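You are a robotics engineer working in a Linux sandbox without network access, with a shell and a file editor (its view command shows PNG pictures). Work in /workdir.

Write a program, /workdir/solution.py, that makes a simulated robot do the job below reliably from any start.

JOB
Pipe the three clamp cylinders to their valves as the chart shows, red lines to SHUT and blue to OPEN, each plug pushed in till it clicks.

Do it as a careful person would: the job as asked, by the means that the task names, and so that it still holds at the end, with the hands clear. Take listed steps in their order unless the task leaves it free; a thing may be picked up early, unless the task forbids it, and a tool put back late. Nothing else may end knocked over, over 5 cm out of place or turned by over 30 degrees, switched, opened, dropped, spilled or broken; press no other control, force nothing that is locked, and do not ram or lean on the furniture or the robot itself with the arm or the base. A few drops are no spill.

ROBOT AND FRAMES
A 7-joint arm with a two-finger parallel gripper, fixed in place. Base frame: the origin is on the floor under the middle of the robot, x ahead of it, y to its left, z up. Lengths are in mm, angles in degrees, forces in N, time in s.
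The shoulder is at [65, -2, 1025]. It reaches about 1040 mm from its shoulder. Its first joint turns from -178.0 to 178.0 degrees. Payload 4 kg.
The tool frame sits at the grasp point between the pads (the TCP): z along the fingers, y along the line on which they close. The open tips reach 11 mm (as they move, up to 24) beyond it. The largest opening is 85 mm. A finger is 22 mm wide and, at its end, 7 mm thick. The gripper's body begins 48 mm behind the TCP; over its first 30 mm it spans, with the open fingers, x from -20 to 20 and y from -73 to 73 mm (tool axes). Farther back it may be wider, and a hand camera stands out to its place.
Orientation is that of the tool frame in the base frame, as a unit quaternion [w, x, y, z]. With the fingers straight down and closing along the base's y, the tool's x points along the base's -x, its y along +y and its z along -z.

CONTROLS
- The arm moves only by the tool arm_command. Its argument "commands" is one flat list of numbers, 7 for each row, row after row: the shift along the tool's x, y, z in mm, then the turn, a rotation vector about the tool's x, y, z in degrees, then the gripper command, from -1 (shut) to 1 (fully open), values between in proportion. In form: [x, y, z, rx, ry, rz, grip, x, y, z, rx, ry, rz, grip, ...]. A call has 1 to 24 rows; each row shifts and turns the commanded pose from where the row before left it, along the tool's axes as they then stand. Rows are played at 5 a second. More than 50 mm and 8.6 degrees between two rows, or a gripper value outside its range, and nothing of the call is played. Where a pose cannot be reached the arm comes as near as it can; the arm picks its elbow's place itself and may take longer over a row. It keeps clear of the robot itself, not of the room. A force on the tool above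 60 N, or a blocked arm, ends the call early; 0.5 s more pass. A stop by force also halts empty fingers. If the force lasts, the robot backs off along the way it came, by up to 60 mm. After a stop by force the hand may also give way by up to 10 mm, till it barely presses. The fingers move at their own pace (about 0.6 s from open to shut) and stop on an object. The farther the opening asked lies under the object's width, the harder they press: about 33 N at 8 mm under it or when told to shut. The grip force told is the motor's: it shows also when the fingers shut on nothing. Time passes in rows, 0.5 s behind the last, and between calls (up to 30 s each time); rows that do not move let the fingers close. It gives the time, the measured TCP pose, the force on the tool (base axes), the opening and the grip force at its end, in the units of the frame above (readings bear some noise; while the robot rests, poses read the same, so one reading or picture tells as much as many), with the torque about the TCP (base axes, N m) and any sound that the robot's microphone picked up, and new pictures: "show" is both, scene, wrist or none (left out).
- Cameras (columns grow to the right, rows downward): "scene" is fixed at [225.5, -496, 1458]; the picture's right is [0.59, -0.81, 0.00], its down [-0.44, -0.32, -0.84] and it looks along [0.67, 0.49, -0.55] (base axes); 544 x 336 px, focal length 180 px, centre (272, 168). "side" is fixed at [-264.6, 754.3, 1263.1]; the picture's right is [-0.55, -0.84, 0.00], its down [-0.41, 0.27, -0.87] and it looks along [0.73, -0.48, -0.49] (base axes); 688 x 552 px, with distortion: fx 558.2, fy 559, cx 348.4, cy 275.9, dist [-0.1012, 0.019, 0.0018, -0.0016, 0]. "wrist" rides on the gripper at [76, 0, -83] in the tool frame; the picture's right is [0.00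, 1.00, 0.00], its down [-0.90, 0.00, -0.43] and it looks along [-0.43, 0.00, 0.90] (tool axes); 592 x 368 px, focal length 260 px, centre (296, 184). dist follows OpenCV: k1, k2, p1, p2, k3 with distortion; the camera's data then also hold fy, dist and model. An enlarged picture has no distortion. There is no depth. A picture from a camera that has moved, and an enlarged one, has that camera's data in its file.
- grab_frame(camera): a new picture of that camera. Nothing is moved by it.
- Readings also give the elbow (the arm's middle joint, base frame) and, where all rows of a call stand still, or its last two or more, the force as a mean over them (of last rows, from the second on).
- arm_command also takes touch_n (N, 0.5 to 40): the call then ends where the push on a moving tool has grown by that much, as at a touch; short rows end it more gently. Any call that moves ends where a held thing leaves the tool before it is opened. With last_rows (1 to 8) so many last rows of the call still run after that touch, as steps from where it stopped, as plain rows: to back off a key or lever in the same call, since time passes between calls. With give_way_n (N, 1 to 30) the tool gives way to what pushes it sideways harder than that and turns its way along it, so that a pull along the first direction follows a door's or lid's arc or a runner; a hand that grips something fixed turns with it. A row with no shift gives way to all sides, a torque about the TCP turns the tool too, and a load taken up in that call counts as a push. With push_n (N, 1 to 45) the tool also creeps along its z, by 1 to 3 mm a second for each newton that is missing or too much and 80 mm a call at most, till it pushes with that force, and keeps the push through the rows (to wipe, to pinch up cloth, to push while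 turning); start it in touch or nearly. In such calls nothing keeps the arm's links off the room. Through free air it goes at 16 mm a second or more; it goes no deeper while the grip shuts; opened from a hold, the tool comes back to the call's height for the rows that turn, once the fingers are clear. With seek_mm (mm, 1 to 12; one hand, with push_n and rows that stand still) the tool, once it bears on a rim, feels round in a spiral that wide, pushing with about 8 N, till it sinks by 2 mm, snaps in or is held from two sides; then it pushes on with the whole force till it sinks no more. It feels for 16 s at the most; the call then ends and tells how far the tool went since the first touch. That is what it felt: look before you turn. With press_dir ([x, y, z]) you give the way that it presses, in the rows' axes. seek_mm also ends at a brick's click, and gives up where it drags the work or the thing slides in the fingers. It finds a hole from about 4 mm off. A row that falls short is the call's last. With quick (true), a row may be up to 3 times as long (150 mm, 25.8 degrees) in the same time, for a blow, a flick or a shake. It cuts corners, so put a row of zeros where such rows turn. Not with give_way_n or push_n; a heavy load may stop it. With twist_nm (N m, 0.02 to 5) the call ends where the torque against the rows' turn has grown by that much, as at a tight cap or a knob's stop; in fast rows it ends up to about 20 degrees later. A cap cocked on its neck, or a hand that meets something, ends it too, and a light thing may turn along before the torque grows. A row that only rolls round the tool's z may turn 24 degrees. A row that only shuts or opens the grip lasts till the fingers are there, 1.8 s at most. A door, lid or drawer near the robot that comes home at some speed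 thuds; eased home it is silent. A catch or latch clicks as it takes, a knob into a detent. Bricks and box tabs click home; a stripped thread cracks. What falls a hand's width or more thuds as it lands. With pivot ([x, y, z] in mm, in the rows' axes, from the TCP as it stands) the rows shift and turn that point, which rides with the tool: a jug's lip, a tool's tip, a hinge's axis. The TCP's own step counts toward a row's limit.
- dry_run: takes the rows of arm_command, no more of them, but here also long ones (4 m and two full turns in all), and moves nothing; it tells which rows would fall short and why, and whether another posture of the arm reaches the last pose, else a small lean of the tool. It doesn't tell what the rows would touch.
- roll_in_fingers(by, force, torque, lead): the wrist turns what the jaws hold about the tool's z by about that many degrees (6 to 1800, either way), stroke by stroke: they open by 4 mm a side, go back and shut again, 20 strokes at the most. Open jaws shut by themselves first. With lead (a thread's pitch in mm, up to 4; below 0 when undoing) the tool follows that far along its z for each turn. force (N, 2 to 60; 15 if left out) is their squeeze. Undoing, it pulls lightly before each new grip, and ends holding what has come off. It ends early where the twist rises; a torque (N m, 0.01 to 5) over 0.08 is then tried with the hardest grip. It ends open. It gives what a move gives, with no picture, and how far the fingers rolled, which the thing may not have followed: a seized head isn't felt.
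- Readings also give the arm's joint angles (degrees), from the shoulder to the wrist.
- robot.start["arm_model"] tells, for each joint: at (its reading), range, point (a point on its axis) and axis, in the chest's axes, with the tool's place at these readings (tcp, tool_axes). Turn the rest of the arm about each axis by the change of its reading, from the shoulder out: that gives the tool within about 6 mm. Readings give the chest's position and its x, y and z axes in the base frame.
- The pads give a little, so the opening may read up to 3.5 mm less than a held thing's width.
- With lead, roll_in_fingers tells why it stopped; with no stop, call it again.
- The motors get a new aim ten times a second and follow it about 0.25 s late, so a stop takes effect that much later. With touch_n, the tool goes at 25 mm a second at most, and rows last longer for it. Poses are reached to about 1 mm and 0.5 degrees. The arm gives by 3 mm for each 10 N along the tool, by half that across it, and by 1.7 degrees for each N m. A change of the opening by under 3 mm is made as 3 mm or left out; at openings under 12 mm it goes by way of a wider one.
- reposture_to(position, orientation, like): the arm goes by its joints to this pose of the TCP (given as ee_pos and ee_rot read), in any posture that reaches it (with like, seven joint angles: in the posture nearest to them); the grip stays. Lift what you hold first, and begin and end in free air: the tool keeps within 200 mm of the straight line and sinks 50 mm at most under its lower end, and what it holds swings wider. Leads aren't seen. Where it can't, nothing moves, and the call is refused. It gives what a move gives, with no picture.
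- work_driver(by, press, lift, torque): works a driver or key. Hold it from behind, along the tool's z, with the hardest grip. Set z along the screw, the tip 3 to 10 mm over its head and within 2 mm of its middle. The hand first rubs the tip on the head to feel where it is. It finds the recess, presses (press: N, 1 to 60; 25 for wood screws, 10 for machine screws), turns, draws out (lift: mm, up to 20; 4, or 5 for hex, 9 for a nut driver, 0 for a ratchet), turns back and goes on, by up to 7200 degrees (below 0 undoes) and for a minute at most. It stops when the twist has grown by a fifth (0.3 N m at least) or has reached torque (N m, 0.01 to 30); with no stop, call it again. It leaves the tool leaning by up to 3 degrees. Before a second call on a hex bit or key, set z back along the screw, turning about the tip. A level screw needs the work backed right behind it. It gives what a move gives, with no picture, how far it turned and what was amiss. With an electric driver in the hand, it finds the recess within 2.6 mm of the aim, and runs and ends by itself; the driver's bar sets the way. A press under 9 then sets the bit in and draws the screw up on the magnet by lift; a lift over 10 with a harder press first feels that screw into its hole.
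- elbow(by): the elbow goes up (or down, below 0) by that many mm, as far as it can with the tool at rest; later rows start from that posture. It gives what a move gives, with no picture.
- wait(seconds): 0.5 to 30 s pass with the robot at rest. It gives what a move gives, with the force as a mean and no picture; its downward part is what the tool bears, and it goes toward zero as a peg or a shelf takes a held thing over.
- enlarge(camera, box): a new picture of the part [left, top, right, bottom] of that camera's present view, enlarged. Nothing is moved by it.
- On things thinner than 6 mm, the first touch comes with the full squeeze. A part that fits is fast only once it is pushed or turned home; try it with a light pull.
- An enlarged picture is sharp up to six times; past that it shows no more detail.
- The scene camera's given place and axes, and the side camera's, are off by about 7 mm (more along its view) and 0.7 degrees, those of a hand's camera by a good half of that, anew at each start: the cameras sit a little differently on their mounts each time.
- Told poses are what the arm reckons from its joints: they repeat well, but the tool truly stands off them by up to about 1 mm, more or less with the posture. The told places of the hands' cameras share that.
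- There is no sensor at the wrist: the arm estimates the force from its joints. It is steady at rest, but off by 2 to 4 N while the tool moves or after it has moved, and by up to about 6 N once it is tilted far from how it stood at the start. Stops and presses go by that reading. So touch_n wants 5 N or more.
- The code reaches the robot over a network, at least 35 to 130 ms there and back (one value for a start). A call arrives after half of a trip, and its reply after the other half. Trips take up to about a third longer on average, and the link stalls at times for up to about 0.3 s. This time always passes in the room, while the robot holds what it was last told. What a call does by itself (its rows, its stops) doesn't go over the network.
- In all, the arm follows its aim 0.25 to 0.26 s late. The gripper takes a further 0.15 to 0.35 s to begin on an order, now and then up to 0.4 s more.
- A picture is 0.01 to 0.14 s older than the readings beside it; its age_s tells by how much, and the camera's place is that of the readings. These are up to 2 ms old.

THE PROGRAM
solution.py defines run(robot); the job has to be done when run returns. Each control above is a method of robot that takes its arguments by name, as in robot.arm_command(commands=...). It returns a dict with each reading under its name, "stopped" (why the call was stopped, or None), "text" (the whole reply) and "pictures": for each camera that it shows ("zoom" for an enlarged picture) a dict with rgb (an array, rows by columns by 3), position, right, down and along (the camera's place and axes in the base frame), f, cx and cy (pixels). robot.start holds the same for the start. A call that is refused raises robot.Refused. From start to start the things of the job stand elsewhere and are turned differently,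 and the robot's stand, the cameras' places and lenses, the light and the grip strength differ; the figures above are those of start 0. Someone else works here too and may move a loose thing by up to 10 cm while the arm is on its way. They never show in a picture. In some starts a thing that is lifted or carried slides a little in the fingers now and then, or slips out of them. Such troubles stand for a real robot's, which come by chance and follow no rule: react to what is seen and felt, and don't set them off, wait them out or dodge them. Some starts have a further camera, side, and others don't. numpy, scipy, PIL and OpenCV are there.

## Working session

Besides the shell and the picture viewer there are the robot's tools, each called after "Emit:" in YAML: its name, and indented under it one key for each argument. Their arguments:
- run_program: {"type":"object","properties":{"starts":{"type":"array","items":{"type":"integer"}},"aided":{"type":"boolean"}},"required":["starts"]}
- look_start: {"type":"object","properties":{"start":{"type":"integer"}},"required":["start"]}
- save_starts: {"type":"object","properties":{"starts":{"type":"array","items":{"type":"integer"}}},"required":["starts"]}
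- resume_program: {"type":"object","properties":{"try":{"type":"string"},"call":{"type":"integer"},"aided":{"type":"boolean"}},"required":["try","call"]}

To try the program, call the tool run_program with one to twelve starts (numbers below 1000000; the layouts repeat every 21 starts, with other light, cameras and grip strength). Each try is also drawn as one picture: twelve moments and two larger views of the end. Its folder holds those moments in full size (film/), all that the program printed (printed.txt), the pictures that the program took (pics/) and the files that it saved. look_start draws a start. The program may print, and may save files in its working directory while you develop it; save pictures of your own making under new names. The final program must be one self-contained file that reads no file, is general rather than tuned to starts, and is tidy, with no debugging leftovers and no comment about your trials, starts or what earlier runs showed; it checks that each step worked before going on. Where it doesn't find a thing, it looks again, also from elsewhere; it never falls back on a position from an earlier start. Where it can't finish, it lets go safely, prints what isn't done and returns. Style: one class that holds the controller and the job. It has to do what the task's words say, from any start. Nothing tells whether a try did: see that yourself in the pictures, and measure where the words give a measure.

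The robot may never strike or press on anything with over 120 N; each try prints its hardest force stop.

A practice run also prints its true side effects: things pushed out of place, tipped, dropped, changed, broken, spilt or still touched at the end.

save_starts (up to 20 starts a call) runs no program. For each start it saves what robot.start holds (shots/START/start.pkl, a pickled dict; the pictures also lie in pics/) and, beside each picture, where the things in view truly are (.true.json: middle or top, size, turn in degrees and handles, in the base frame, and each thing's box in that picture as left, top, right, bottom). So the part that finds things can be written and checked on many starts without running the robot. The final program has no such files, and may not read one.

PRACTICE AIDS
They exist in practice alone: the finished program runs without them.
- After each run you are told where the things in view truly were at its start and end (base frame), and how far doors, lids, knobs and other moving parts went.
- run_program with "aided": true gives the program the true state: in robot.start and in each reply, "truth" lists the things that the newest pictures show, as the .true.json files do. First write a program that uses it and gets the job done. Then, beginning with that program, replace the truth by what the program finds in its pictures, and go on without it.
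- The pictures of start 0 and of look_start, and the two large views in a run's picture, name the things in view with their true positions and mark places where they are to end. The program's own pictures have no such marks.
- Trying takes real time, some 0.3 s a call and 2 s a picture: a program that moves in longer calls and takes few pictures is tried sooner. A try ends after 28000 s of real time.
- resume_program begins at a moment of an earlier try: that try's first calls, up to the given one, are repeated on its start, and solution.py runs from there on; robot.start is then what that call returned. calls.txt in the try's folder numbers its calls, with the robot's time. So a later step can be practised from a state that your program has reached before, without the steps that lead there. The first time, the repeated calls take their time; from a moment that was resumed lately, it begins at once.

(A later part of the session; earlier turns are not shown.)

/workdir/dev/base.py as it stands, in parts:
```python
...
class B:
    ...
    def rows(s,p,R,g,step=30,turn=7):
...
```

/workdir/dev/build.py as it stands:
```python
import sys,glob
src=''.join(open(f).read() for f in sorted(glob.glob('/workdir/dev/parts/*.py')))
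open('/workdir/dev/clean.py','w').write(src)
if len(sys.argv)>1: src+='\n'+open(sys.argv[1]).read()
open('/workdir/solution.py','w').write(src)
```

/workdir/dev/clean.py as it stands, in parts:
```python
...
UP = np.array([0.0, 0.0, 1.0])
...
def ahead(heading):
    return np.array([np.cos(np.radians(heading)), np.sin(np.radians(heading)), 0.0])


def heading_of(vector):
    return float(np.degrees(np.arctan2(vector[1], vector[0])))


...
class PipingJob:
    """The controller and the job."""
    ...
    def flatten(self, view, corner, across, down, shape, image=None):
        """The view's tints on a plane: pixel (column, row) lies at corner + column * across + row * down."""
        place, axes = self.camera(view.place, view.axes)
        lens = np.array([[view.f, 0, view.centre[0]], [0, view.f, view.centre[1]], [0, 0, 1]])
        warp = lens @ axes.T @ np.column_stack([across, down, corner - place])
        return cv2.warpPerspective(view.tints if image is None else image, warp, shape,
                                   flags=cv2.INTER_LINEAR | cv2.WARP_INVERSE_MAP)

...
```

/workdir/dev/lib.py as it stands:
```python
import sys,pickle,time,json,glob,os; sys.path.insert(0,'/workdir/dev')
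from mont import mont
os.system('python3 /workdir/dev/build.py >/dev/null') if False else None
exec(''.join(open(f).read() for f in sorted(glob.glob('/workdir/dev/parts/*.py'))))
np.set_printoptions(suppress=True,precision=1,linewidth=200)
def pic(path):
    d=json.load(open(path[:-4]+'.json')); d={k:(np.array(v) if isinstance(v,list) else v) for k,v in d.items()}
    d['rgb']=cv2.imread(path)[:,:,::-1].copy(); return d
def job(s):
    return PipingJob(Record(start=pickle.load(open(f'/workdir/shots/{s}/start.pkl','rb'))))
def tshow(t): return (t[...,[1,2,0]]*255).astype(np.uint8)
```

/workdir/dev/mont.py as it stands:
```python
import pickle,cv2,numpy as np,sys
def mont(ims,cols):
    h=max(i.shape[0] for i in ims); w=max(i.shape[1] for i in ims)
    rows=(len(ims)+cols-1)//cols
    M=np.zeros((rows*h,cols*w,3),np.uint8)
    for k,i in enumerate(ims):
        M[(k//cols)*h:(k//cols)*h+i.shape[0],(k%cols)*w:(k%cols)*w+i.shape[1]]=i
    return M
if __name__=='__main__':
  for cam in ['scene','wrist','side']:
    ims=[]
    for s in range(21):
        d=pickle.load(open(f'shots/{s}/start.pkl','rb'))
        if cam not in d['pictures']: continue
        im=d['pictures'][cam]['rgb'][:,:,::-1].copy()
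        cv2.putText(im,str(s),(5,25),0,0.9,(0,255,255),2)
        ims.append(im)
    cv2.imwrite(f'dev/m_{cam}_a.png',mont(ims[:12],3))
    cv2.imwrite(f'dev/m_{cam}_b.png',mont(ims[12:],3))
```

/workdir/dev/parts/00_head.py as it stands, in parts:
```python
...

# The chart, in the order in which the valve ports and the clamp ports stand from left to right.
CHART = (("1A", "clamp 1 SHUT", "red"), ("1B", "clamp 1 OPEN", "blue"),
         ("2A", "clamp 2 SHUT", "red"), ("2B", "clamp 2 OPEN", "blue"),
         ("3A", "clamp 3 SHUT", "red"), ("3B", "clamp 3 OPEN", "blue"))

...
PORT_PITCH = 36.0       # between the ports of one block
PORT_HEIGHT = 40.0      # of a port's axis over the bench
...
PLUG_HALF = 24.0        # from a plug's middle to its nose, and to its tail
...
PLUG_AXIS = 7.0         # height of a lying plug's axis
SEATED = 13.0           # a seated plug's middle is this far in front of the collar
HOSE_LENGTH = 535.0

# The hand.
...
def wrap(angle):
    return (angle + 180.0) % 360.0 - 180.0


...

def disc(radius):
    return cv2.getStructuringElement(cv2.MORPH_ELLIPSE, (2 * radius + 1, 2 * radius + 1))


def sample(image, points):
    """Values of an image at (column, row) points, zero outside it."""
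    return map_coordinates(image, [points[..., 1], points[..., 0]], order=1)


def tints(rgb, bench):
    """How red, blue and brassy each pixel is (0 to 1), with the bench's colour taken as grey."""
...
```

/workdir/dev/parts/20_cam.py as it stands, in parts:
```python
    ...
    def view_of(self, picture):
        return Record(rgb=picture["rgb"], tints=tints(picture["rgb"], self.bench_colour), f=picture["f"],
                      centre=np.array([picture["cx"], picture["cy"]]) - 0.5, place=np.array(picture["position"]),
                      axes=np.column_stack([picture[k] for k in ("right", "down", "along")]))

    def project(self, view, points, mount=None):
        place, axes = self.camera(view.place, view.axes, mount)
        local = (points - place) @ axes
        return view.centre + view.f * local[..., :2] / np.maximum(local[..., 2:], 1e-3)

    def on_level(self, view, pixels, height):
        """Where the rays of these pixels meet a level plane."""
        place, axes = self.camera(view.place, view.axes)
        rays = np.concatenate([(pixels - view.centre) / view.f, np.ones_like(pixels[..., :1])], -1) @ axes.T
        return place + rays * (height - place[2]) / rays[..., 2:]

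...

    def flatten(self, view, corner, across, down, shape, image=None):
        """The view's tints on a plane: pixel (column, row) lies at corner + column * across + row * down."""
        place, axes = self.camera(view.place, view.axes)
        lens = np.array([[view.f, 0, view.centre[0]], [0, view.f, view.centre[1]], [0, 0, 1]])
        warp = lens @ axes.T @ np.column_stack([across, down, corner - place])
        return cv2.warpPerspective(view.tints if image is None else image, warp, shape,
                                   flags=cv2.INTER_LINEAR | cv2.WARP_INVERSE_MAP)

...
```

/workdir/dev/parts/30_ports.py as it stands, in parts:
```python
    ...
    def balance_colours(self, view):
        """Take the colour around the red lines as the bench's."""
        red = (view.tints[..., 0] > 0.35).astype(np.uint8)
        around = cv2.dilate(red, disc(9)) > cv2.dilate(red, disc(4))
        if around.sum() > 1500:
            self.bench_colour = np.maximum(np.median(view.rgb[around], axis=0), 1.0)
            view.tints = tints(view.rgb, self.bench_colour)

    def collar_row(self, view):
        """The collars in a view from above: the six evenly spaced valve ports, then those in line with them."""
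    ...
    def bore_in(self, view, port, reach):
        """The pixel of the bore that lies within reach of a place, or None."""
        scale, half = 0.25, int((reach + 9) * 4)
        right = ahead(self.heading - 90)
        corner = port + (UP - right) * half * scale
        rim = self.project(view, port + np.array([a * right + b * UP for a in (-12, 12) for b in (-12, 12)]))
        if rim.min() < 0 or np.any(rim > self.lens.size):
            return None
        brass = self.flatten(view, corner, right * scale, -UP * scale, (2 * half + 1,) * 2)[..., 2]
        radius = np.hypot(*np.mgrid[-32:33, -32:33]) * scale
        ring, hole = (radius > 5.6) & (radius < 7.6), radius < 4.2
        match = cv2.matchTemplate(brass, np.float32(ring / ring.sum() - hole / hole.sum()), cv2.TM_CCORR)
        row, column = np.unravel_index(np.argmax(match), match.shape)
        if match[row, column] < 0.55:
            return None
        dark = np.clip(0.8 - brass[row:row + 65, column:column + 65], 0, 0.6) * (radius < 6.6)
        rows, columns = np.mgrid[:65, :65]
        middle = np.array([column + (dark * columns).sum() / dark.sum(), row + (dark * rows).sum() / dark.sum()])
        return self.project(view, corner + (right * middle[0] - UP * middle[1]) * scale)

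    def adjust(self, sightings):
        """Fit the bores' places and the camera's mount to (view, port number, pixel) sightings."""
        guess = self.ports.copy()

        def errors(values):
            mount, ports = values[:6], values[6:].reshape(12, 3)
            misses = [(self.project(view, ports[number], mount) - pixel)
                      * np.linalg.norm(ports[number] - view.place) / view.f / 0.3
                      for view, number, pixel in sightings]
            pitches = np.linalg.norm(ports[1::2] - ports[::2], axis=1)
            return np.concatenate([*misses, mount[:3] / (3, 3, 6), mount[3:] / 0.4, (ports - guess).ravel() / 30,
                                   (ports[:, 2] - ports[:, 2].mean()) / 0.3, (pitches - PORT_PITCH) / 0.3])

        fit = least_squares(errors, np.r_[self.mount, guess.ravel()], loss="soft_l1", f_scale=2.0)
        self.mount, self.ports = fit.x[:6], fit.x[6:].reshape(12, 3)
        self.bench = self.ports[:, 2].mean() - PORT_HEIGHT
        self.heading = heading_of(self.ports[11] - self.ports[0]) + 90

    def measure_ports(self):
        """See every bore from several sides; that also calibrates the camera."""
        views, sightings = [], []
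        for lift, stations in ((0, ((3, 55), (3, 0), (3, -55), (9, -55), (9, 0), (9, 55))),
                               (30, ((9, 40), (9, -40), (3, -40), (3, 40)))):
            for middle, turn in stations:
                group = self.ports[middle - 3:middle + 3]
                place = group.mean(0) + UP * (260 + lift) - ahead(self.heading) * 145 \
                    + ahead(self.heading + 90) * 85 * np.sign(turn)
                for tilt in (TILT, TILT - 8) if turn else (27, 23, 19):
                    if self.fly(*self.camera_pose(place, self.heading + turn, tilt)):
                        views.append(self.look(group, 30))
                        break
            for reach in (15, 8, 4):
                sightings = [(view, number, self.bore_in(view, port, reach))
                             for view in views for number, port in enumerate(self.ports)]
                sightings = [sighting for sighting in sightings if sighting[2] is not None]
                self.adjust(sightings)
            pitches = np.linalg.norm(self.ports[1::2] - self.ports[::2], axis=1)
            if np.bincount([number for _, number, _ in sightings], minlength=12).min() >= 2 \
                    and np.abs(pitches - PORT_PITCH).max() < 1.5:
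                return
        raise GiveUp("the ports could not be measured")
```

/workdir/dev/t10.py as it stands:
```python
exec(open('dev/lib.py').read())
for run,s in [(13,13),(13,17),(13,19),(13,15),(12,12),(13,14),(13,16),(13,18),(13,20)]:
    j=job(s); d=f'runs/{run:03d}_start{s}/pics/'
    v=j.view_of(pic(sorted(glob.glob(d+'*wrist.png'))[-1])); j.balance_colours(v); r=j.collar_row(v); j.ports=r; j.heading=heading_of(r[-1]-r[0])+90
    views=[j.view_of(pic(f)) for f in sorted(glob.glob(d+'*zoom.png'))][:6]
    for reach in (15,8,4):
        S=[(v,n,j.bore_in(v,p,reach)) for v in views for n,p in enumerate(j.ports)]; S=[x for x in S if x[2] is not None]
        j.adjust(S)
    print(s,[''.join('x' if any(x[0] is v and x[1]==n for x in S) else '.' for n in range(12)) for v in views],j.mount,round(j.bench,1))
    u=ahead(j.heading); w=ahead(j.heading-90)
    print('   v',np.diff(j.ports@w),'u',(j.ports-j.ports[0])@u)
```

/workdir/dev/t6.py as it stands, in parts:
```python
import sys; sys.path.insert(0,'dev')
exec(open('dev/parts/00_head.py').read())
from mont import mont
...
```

View /workdir/dev/v.png

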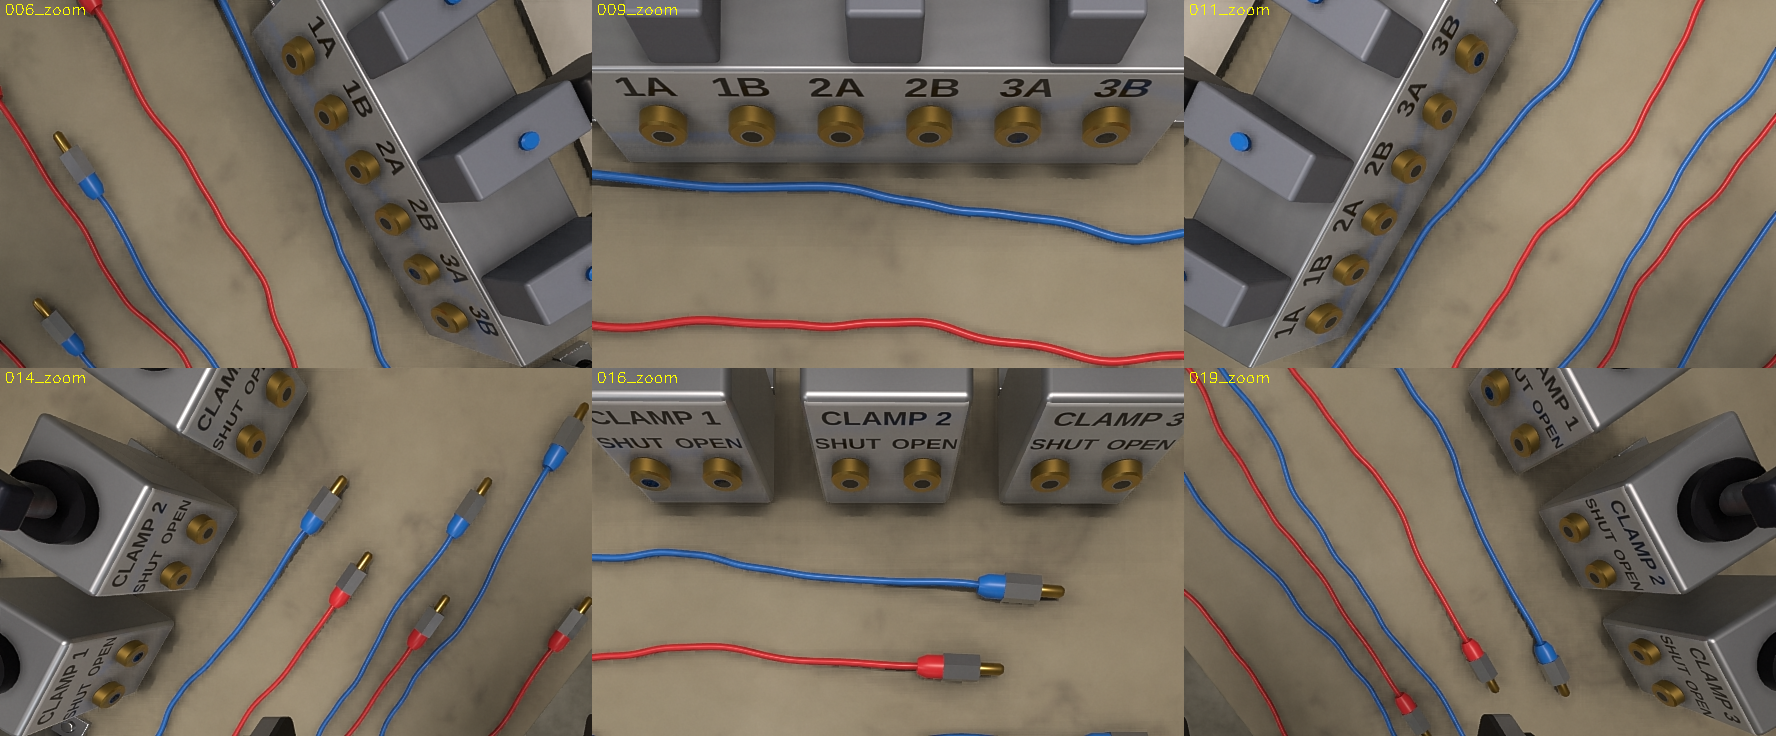

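```bash
cd /workdir; python3 - <<'E'
p='dev/parts/30_ports.py'; s=open(p).read()
s=s.replace("""        brass = self.flatten(view, corner, right * scale, -UP * scale, (2 * half + 1,) * 2)[..., 2]
""","""        face = self.flatten(view, corner, right * scale, -UP * scale, (2 * half + 1,) * 2, np.float32(view.rgb))
        _, green, blue = np.moveaxis(cv2.GaussianBlur(face, (0, 0), 2) / self.bench_colour, 2, 0)
        brass = np.float32(np.clip(((green - blue) / (green + blue + 0.2) - 0.03) / 0.16, 0, 1))
""")
s=s.replace("""        def errors(values):
            mount, ports = values[:6], values[6:].reshape(12, 3)
""","""        def errors(values):
            mount, ports = values[:6], values[7:].reshape(12, 3)
            off_line = (ports - ports.mean(0)) @ np.column_stack([ahead(values[6]), UP])
""")
s=s.replace("(ports[:, 2] - ports[:, 2].mean()) / 0.3, (pitches","off_line.ravel() / 0.3, (pitches")
s=s.replace("np.r_[self.mount, guess.ravel()]","np.r_[self.mount, self.heading, guess.ravel()]")
s=s.replace("self.mount, self.ports = fit.x[:6], fit.x[6:].reshape(12, 3)","self.mount, self.heading, self.ports = fit.x[:6], fit.x[6], fit.x[7:].reshape(12, 3)")
s=s.replace("""        self.heading = heading_of(self.ports[11] - self.ports[0]) + 90

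    def measure""","""
    def measure""")
s=s.replace("for a in (-12, 12) for b in (-12, 12)","for a in (-8, 8) for b in (-8, 8)")
s=s.replace("""                place = group.mean(0) + UP * (260 + lift) - ahead(self.heading) * 145 \\""","""                place = group.mean(0) + UP * (270 + lift) - ahead(self.heading) * 150 \\""")
s=s.replace("ahead(self.heading + 90) * 85 * np.sign(turn)","ahead(self.heading + 90) * 95 * np.sign(turn)")
open(p,'w').write(s)
E
python3 dev/t10.py
```

```text
13 ['xxxxxx......', 'xxxxxx......', 'xxxxxx......', '......xxxxxx', '......xxxxxx', '.......xxxx.'] [-3.8  0.9 -5.  -0.  -0.2 -0.2] 741.2
   v [ 36.   36.   36.   36.   36.  112.   36.   63.9  36.   63.9  36. ] u [ 0.   0.   0.1  0.1  0.1  0.2  0.1  0.2 -0.   0.   0.1  0.1]
17 ['xxxxxx......', 'xxxxxx......', 'xxxxxx......', '......xxxxxx', '......xxxxxx', '......xxxxxx'] [ 0.9 -0.8  4.1 -0.  -0.   0.5] 740.4
   v [ 36.   36.   36.1  36.   36.  111.9  35.9  63.9  36.   64.1  36. ] u [ 0.   0.   0.1  0.1  0.2  0.2  0.2  0.1 -0.   0.   0.1  0.2]
19 ['xx...x......', 'xxxxxx......', 'xx..xx......', '.......xxxxx', '......xxxxxx', '.......xxxxx'] [-0.2 -0.3  2.2 -0.1 -0.4 -0.2] 741.0
   v [ 36.   35.8  36.   35.9  36.  111.9  36.1  64.   36.1  63.8  36. ] u [ 0.  -0.   0.1  0.2  0.2  0.1  0.   0.   0.   0.1  0.1  0.1]
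15 ['xxxxxx......', 'xxxxxx......', 'xxxxxx......', '......xxxxxx', '......xxxxxx', '.......xxxxx'] [-2.  -1.2 -0.8 -0.1 -0.2  0.5] 742.8
   v [ 36.   36.   36.   36.   36.  111.8  36.   64.   36.   64.   36. ] u [ 0.  -0.1 -0.   0.   0.   0.  -0.  -0.1 -0.  -0.  -0.   0. ]
12 ['xxxxxx......', 'xxxxxx......', 'xxxxxx......', '......xxxxxx', '......xxxxxx', '......xxxxx.'] [-3.  -4.1 -8.6 -0.3  0.1 -0.3] 742.1
   v [ 36.   35.9  36.   36.   35.9 112.2  36.   63.9  36.   63.8  35.9] u [ 0.  -0.  -0.  -0.1 -0.1 -0.2  0.  -0.1 -0.  -0.1 -0.1 -0.1]
14 ['xxxxxx......', 'xxxxxx......', 'xxxxxx......', '......xxxxxx', '......xxxxxx', '......xxxxxx'] [-2.1  0.5 -0.   0.2  0.3 -0.2] 740.2
   v [ 36.   36.   36.   35.9  36.  112.1  36.   63.9  35.9  63.9  36. ] u [ 0.   0.   0.1 -0.  -0.  -0.1  0.2  0.2  0.   0.  -0.1 -0.1]
16 ['xxxxxx......', 'xxxxxx......', 'xxxxxx......', '......xxxxxx', '......xxxxxx', '......xxxxxx'] [-1.1 -2.7  1.3  0.2  0.1 -0.4] 740.4
   v [ 36.   36.   36.   36.   36.  111.6  36.   64.1  36.   63.9  36.1] u [ 0.  -0.  -0.  -0.  -0.1 -0.1  0.   0.1  0.1  0.  -0.1 -0.1]
18 ['xxxxxx......', 'xxxxxx......', 'xxxxxx......', '......xxxxx.', '......xxxxxx', '......xxxxxx'] [-0.5  3.2 -2.1 -0.4  0.4 -0.1] 740.6
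   v [ 36.   36.1  36.   36.   36.  111.8  36.   64.2  36.   64.1  36. ] u [ 0.   0.   0.   0.   0.   0.   0.1  0.   0.1  0.   0.  -0. ]
20 ['xxxxxx......', 'xxxxxx......', 'xxxxxx......', '......xxxxxx', '......xxxxxx', '.......xxxxx'] [-1.4  4.8 -2.1  0.1 -0.2  0.4] 741.6
   v [ 36.   35.9  36.   36.   36.  112.2  36.   63.9  36.   64.   36. ] u [ 0.  -0.   0.1  0.   0.   0.   0.1 -0.   0.   0.   0.   0. ]
```

```bash
cd /workdir; python3 - <<'E'
p='dev/parts/30_ports.py'; s=open(p).read()
s=s.replace("""            pitches = np.linalg.norm(ports[1::2] - ports[::2], axis=1)
            return""","""            pitches = np.linalg.norm(np.diff(ports, axis=0), axis=1)[[0, 1, 2, 3, 4, 6, 8, 10]]
            return""")
s=s.replace("""        self.bench = self.ports[:, 2].mean() - PORT_HEIGHT
""","""        self.bench = self.ports[:, 2].mean() - PORT_HEIGHT
        return np.percentile(np.abs(fit.fun), 90) < 3
""")
s=s.replace('''to (view, port number, pixel) sightings."""''','''to (view, port, pixel) sightings; tell if they agree."""''')
s=s.replace("""                self.adjust(sightings)
            pitches = np.linalg.norm(self.ports[1::2] - self.ports[::2], axis=1)
            if np.bincount([number for _, number, _ in sightings], minlength=12).min() >= 2 \\
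                    and np.abs(pitches - PORT_PITCH).max() < 1.5:
                return
""","""                agreed = self.adjust(sightings)
            counts = np.bincount([number for _, number, _ in sightings], minlength=12)
            if agreed and counts[:6].sum() >= 9 and (counts[6::2] + counts[7::2]).min() >= 3:
                return
""")
open(p,'w').write(s)
p='dev/parts/20_cam.py'; s=open(p).read()
s=s.replace('''    def flatten(self, view, corner, across, down, shape, image=None):
        """The view's tints on a plane: pixel (column, row) lies at corner + column * across + row * down."""''','''    def joined(self, left, right):
        """One view out of two that were enlarged alike, side by side."""
        offset = int(round(left.centre[0] - right.centre[0]))
        seam = (offset + left.rgb.shape[1]) // 2
        both = Record(**vars(left))
        both.rgb = np.hstack([left.rgb[:, :seam], right.rgb[:, seam - offset:]])
        both.tints = tints(both.rgb, self.bench_colour)
        return both

    def read(self, view, tint, points):
        """One tint of a view at points in space."""
        return sample(view.tints[..., tint], self.project(view, points))

    def flatten(self, view, corner, across, down, shape):
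        """The view as it lies on a plane: pixel (column, row) is at corner + column * across + row * down."""''')
s=s.replace("""        return cv2.warpPerspective(view.tints if image is None else image, warp, shape,
                                   flags=cv2.INTER_LINEAR | cv2.WARP_INVERSE_MAP)""","""        return cv2.warpPerspective(np.float32(view.rgb), warp, shape, flags=cv2.INTER_LINEAR | cv2.WARP_INVERSE_MAP)""")
open(p,'w').write(s)
p='dev/parts/30_ports.py'; s=open(p).read()
s=s.replace("(2 * half + 1,) * 2, np.float32(view.rgb))","(2 * half + 1,) * 2)")
open(p,'w').write(s)
p='dev/parts/00_head.py'; s=open(p).read()
s=s.replace('''CHART = (("1A", "clamp 1 SHUT", "red"), ("1B", "clamp 1 OPEN", "blue"),
         ("2A", "clamp 2 SHUT", "red"), ("2B", "clamp 2 OPEN", "blue"),
         ("3A", "clamp 3 SHUT", "red"), ("3B", "clamp 3 OPEN", "blue"))''','''CHART = (("1A", "clamp 1 SHUT", RED), ("1B", "clamp 1 OPEN", BLUE),
         ("2A", "clamp 2 SHUT", RED), ("2B", "clamp 2 OPEN", BLUE),
         ("3A", "clamp 3 SHUT", RED), ("3B", "clamp 3 OPEN", BLUE))''')
s=s.replace("# The chart, in","RED, BLUE, BRASS = range(3)\n\n# The chart, in")
s=s.replace("HOSE_LENGTH = 535.0\n","HOSE_AXIS = 2.3         # height of a lying hose's axis\nHOSE_LENGTH = 535.0\n")
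s=s.replace('''def disc(radius):''','''def grid(*values):
    """All combinations of the values, as rows."""
    return np.stack(np.meshgrid(*values, indexing="ij"), -1).reshape(-1, len(values)).astype(float)


def placed(points, poses):
    """Points of a thing's own frame (ahead, left, up) for each (x, y, z, heading) pose of the thing."""
    poses = np.asarray(poses)[..., None, :]
    cos, sin = np.cos(np.radians(poses[..., 3])), np.sin(np.radians(poses[..., 3]))
    along, left, up = np.asarray(points, float).T
    return poses[..., :3] + np.stack(np.broadcast_arrays(along * cos - left * sin, along * sin + left * cos, up), -1)


def disc(radius):''')
open(p,'w').write(s)
E
cat > dev/parts/40_lines.py <<'E'
    # ------------------------------------------------------------------ plugs and hoses

    def plug_scores(self, view, colour, poses):
        """How well a plug, seen from above, fits at each pose: a coloured boot, a grey body, a brass nose."""
        def mean(tint, along, left, up):
            return self.read(view, tint, placed(grid(along, left, [up]), poses)).mean(-1)

        boot = (mean(colour, np.arange(-22, -10, 1.5), [-3, 0, 3], 5) + mean(colour, [-17, -14, -11], [-5.5, 5.5], 2)) / 2
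        nose = mean(BRASS, np.arange(12, 24, 1.5), [-2.2, 0, 2.2], 2)
        body = mean(colour, [-9.3, -8, -6, -3, 0, 3, 6], [-4, 0, 4], 6)
        by_boot = mean(colour, [-22, -19, -16, -13], [-8.5, 8.5], 0)
        by_nose = mean(BRASS, [12, 15, 18, 21], [-5, 5], 0) + mean(BRASS, [25, 26.5, 28], [-2, 0, 2], 0)
        return boot + nose - 0.8 * body - 0.3 * by_boot - 0.4 * by_nose

    def fit_plug(self, view, colour, pose, spans):
        """The best fitting plug about a pose, sought within ever smaller spans."""
        for span in spans:
            steps = np.linspace(-span, span, 5)
            poses = pose + grid(steps, steps, [0], 3 * steps)
            scores = self.plug_scores(view, colour, poses)
            pose = poses[np.argmax(scores)]
        return Record(colour=colour, pose=pose, score=scores.max(), port=None)

    def plugs_in(self, view, colour):
        """The plugs of one colour that lie on the bench in a view, the surest first."""
        level = self.bench + PLUG_AXIS
        per_mm = view.f / (view.place[2] - level)
        starts = []
        for tint, blur, least, behind in ((colour, 3.5, 0.6, -16.0), (BRASS, 2.0, 0.15, 17.0)):
            image = cv2.GaussianBlur(view.tints[..., tint], (0, 0), blur * per_mm)
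            peaks = (image > least) & (image >= cv2.dilate(image, disc(int(5 * per_mm))))
            _, _, _, middles = cv2.connectedComponentsWithStats(peaks.astype(np.uint8))
            for spot in self.on_level(view, middles[1:], level):
                right, forward, _ = self.in_jig(spot)
                if -450 < right < 1000 and -480 < forward < 120:
                    poses = np.array([[*(spot - ahead(heading) * behind), heading] for heading in range(0, 360, 8)])
                    scores = self.plug_scores(view, colour, poses)
                    starts.append((scores.max(), poses[np.argmax(scores)]))
        fits = [self.fit_plug(view, colour, pose, (3, 1.2)) for score, pose in starts if score > 0.45]
        plugs = []
        for plug in sorted(fits, key=lambda fit: -fit.score):
            boot = placed([[-16, 0, 0]], plug.pose)[0]
            if plug.score > 0.85 and all(np.linalg.norm(placed([[-16, 0, 0]], other.pose)[0] - boot) > 10
                                         for other in plugs):
                plugs.append(plug)
        return plugs

    def in_jig(self, points):
        """Points as (right of the first port, beyond the collars' faces, over the bench)."""
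        axes = np.column_stack([ahead(self.heading - 90), ahead(self.heading), UP])
        return (points - self.ports[0]) @ axes + UP * PORT_HEIGHT

    def trace(self, view, plug, others):
        """Follow a plug's hose in all the ways it may run; give the cost and the path to each other plug."""
        level, step = self.bench + HOSE_AXIS, 5.0
        own = cv2.GaussianBlur(view.tints[..., plug.colour], (0, 0), 0.8)
        cover = cv2.dilate(view.tints[..., 1 - plug.colour], disc(2))
        toll = np.maximum(np.minimum(own / 0.85, 1.0), 0.6 * cover)
        toll = 2.5 * (1 - toll) ** 2
        tails = self.on_level(view, self.project(view, placed([[-PLUG_HALF, 0, 0]], [p.pose for p in (plug, *others)])),
                              level)[:, 0]
        bends = np.array([0, 4, -4, 10, -10, 18, -18, 30, -30])
        points, headings, costs = tails[:1], np.array([plug.pose[3] + 180.0]), np.zeros(1)
        history, best = [(points, np.zeros(1, int))], [(np.inf, 0, 0)] * len(others)
        for count in range(1, int((HOSE_LENGTH + 70) / step)):
            parents = np.repeat(np.arange(len(points)), len(bends))
            headings = (headings[:, None] + bends).ravel()
            costs = (costs[:, None] + (bends / 18.0) ** 2 * (0.3 if count < 3 else 1)).ravel()
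            stride = step * np.column_stack([np.cos(np.radians(headings)), np.sin(np.radians(headings)), 0 * headings])
            points = points[parents] + stride
            for spot in (points, points - stride / 2):
                costs = costs + (2.5 - sample(2.5 - toll, self.project(view, spot))) / 2
            order = np.argsort(costs)
            cells = np.round(np.column_stack([points[order, :2] / 1.5, headings[order] % 360 / 8])) @ [1e6, 1e2, 1]
            order = order[np.sort(np.unique(cells, return_index=True)[1])]
            regions = np.round(points[order, :2] / 20) @ [1e3, 1]
            by_region = np.argsort(regions, kind="stable")
            rank = np.arange(len(order)) - np.searchsorted(regions[by_region], regions[by_region])
            order = order[np.sort(by_region[rank < 30])][:450]
            points, headings, costs = points[order], headings[order], costs[order]
            history.append((points, parents[order]))
            for index, (other, tail) in enumerate(zip(others, tails[1:])):
                gaps = np.linalg.norm(tail - points, axis=1)
                slack = 4.0 if plug.port is None and other.port is None else 14.0
                excess = np.abs(count * step + gaps - HOSE_LENGTH) / slack
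                totals = costs + np.minimum(excess ** 2 / 2, 2 * excess) + (np.maximum(gaps - 4, 0) / 2) ** 2 \
                    + (wrap(headings - other.pose[3]) / 35) ** 2
                if totals.min() < best[index][0]:
                    best[index] = totals.min(), count, int(np.argmin(totals))
        found = []
        for (cost, count, index), tail in zip(best, tails[1:]):
            path = [tail]
            for points, parents in history[count::-1]:
                path.append(points[index])
                index = parents[index]
            found.append((min(cost, 150.0), np.array(path[::-1])))
        return found

E
cat > dev/t11.py <<'E'
exec(open('dev/lib.py').read())
def load(s):
    f=glob.glob(f'runs/01[23]_start{s}/d.pkl')
    if f:
        d=pickle.load(open(f[-1],'rb')); j=PipingJob(Record(start=d['start'])); vars(j).update(d['state']); V=[Record(**v) for v in d['V']]
    elif s<12:
        j=job(s); L=lambda n:pickle.load(open(f'runs/010_start{s}/{n}.pkl','rb'))['pic']
        v=j.view_of(L('s0')); j.balance_colours(v); r=j.collar_row(v); j.ports=r; j.heading=heading_of(r[-1]-r[0])+90; j.bench=r[0,2]-40; V=[j.view_of(L('s1')),j.view_of(L('s2'))]
    else: return None,None
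    return j,j.joined(*V)
def draw(j,v,plugs,paths=()):
    im=v.rgb[:,:,::-1].copy()
    for p in paths: cv2.polylines(im,[np.int32(j.project(v,p)*16)],False,(0,255,0),1,cv2.LINE_AA,4)
    for k,p in enumerate(plugs):
        q=j.project(v,placed([[-24,-9,0],[24,-9,0],[30,0,0],[24,9,0],[-24,9,0]],p.pose)); cv2.polylines(im,[np.int32(q*16)],True,(0,255,255),1,cv2.LINE_AA,4)
    return im
if __name__=='__main__':
  for s in range(21):
    j,v=load(s)
    if j is None: continue
    t=time.time(); out=''
    for c in (0,1):
        P=j.plugs_in(v,c); out+=f' | {len(P)} {P[-1].score:.2f}'
        C=np.zeros((len(P),len(P))); Ln=C.copy()
        for i,p in enumerate(P):
            o=[k for k in range(len(P)) if k!=i]
            for k,(cost,path) in zip(o,j.trace(v,p,[P[k] for k in o])): C[i,k]=cost; Ln[i,k]=np.linalg.norm(np.diff(path,axis=0),axis=1).sum()
        for i in range(len(P)):
            o=np.argsort(C[i]+1000*(np.arange(len(P))==i))
            if i<o[0]: out+=f' [{C[i,o[0]]:.0f}/{C[o[0],i]:.0f} L{Ln[i,o[0]]:.0f} nx {C[i,o[1]]:.0f}]'
    print(s,round(time.time()-t,1),out)
E
python3 dev/t11.py
```

```text
0 4.2  | 8 0.95 [2/3 L533 nx 50] [2/3 L536 nx 40] [3/2 L535 nx 32] | 11 0.98 [3/2 L533 nx 26] [3/3 L537 nx 27] [3/3 L537 nx 52] [94/150 L593 nx 97] [80/87 L477 nx 150]
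1 3.2  | 7 1.14 [2/2 L533 nx 44] [3/2 L537 nx 63] [21/21 L534 nx 62] | 8 0.86 [3/3 L534 nx 30] [3/3 L536 nx 46] [3/3 L537 nx 150]
2 3.5  | 6 1.37 [6/6 L533 nx 46] [3/3 L533 nx 143] [3/4 L532 nx 26] | 8 0.86 [3/3 L533 nx 92] [7/6 L533 nx 28] [5/5 L531 nx 52]
3 2.3  | 5 1.24 [4/4 L533 nx 116] [3/4 L532 nx 150] | 6 1.37 [6/6 L532 nx 98] [8/8 L533 nx 90] [8/9 L532 nx 45]
4 2.8  | 6 1.30 [3/3 L533 nx 74] [3/3 L532 nx 91] [3/3 L533 nx 150] | 8 1.02 [5/5 L532 nx 150] [10/10 L532 nx 81] [6/7 L532 nx 150]
5 2.9  | 8 0.88 [3/3 L533 nx 56] [3/2 L534 nx 18] [2/2 L532 nx 51] | 6 1.45 [5/4 L532 nx 51] [6/5 L532 nx 27] [5/5 L532 nx 150]
6 2.9  | 7 0.90 [2/3 L532 nx 33] [4/4 L532 nx 41] [3/3 L534 nx 46] | 7 0.92 [7/6 L536 nx 96] [10/10 L534 nx 37] [7/7 L536 nx 38]
7 4.7  | 10 0.85 [3/3 L533 nx 69] [2/3 L533 nx 69] | 10 0.86 [7/6 L536 nx 33] [3/4 L534 nx 34] [3/4 L536 nx 45]
8 5.0  | 13 0.86 [2/3 L533 nx 41] [3/4 L532 nx 150] | 8 0.86 [4/5 L534 nx 41] [6/5 L532 nx 150] [4/5 L532 nx 44]
9 3.5  | 8 0.91 [3/3 L533 nx 51] [2/2 L533 nx 29] [2/2 L534 nx 66] | 8 0.96 [2/3 L533 nx 48] [3/4 L533 nx 39] [2/2 L533 nx 28]
10 3.4  | 8 0.86 [4/4 L532 nx 14] [3/2 L535 nx 150] [2/2 L533 nx 76] | 7 0.86 [3/3 L532 nx 76] [3/4 L534 nx 31] [4/4 L535 nx 44]
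11 3.7  | 7 0.91 [6/5 L533 nx 81] [3/3 L532 nx 116] [3/2 L533 nx 150] | 9 0.88 [3/4 L533 nx 30] [4/3 L531 nx 37] [8/8 L532 nx 37]
12 4.1  | 9 0.91 [3/3 L533 nx 17] [5/5 L533 nx 103] [4/3 L533 nx 52] | 7 0.87 [8/8 L533 nx 39] [4/4 L533 nx 45] [9/10 L533 nx 84]
14 3.7  | 7 0.92 [4/4 L533 nx 119] [3/3 L534 nx 42] [4/4 L533 nx 49] | 8 0.89 [2/2 L533 nx 150] [3/3 L533 nx 32] [5/5 L534 nx 32]
15 3.9  | 8 0.93 [3/3 L533 nx 35] [3/4 L533 nx 63] [3/2 L533 nx 37] | 8 1.02 [3/3 L532 nx 53] [3/3 L532 nx 32] [3/3 L533 nx 70]
16 3.6  | 8 1.00 [2/3 L533 nx 30] [4/4 L534 nx 62] [2/3 L534 nx 150] | 7 0.96 [3/3 L534 nx 35] [4/4 L534 nx 39] [5/4 L533 nx 150]
18 3.4  | 7 0.86 [7/7 L534 nx 34] [11/12 L533 nx 50] [12/12 L534 nx 150] | 8 0.86 [9/9 L534 nx 88] [26/25 L534 nx 70] [21/21 L536 nx 67]
20 3.3  | 6 1.39 [3/3 L532 nx 118] [4/4 L532 nx 132] [5/5 L534 nx 65] | 8 0.86 [5/4 L533 nx 39] [8/7 L534 nx 81] [15/15 L533 nx 113]
```

```bash
cd /workdir; sed -i 's/HOSE_LENGTH = 535.0/HOSE_LENGTH = 533.0/' dev/parts/00_head.py; cat > dev/t12.py <<'E'
__name__='x'; exec(open('dev/t11.py').read())
ims=[]
for s in map(int,sys.argv[1:]):
    j,v=load(s); P=j.plugs_in(v,0)+j.plugs_in(v,1); im=draw(j,v,P)
    for p in P:
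        q=j.project(v,p.pose[:3]); cv2.putText(im,f'{p.score:.2f}',(int(q[0])-12,int(q[1])-10),0,0.38,(255,255,255),1)
    cv2.putText(im,str(s),(5,25),0,0.9,(0,255,255),2); ims.append(im[:,:1000])
cv2.imwrite('dev/v.png',mont(ims,2))
E
python3 dev/t12.py 0 3 7 8 18 20
```

```text
(no output)
```

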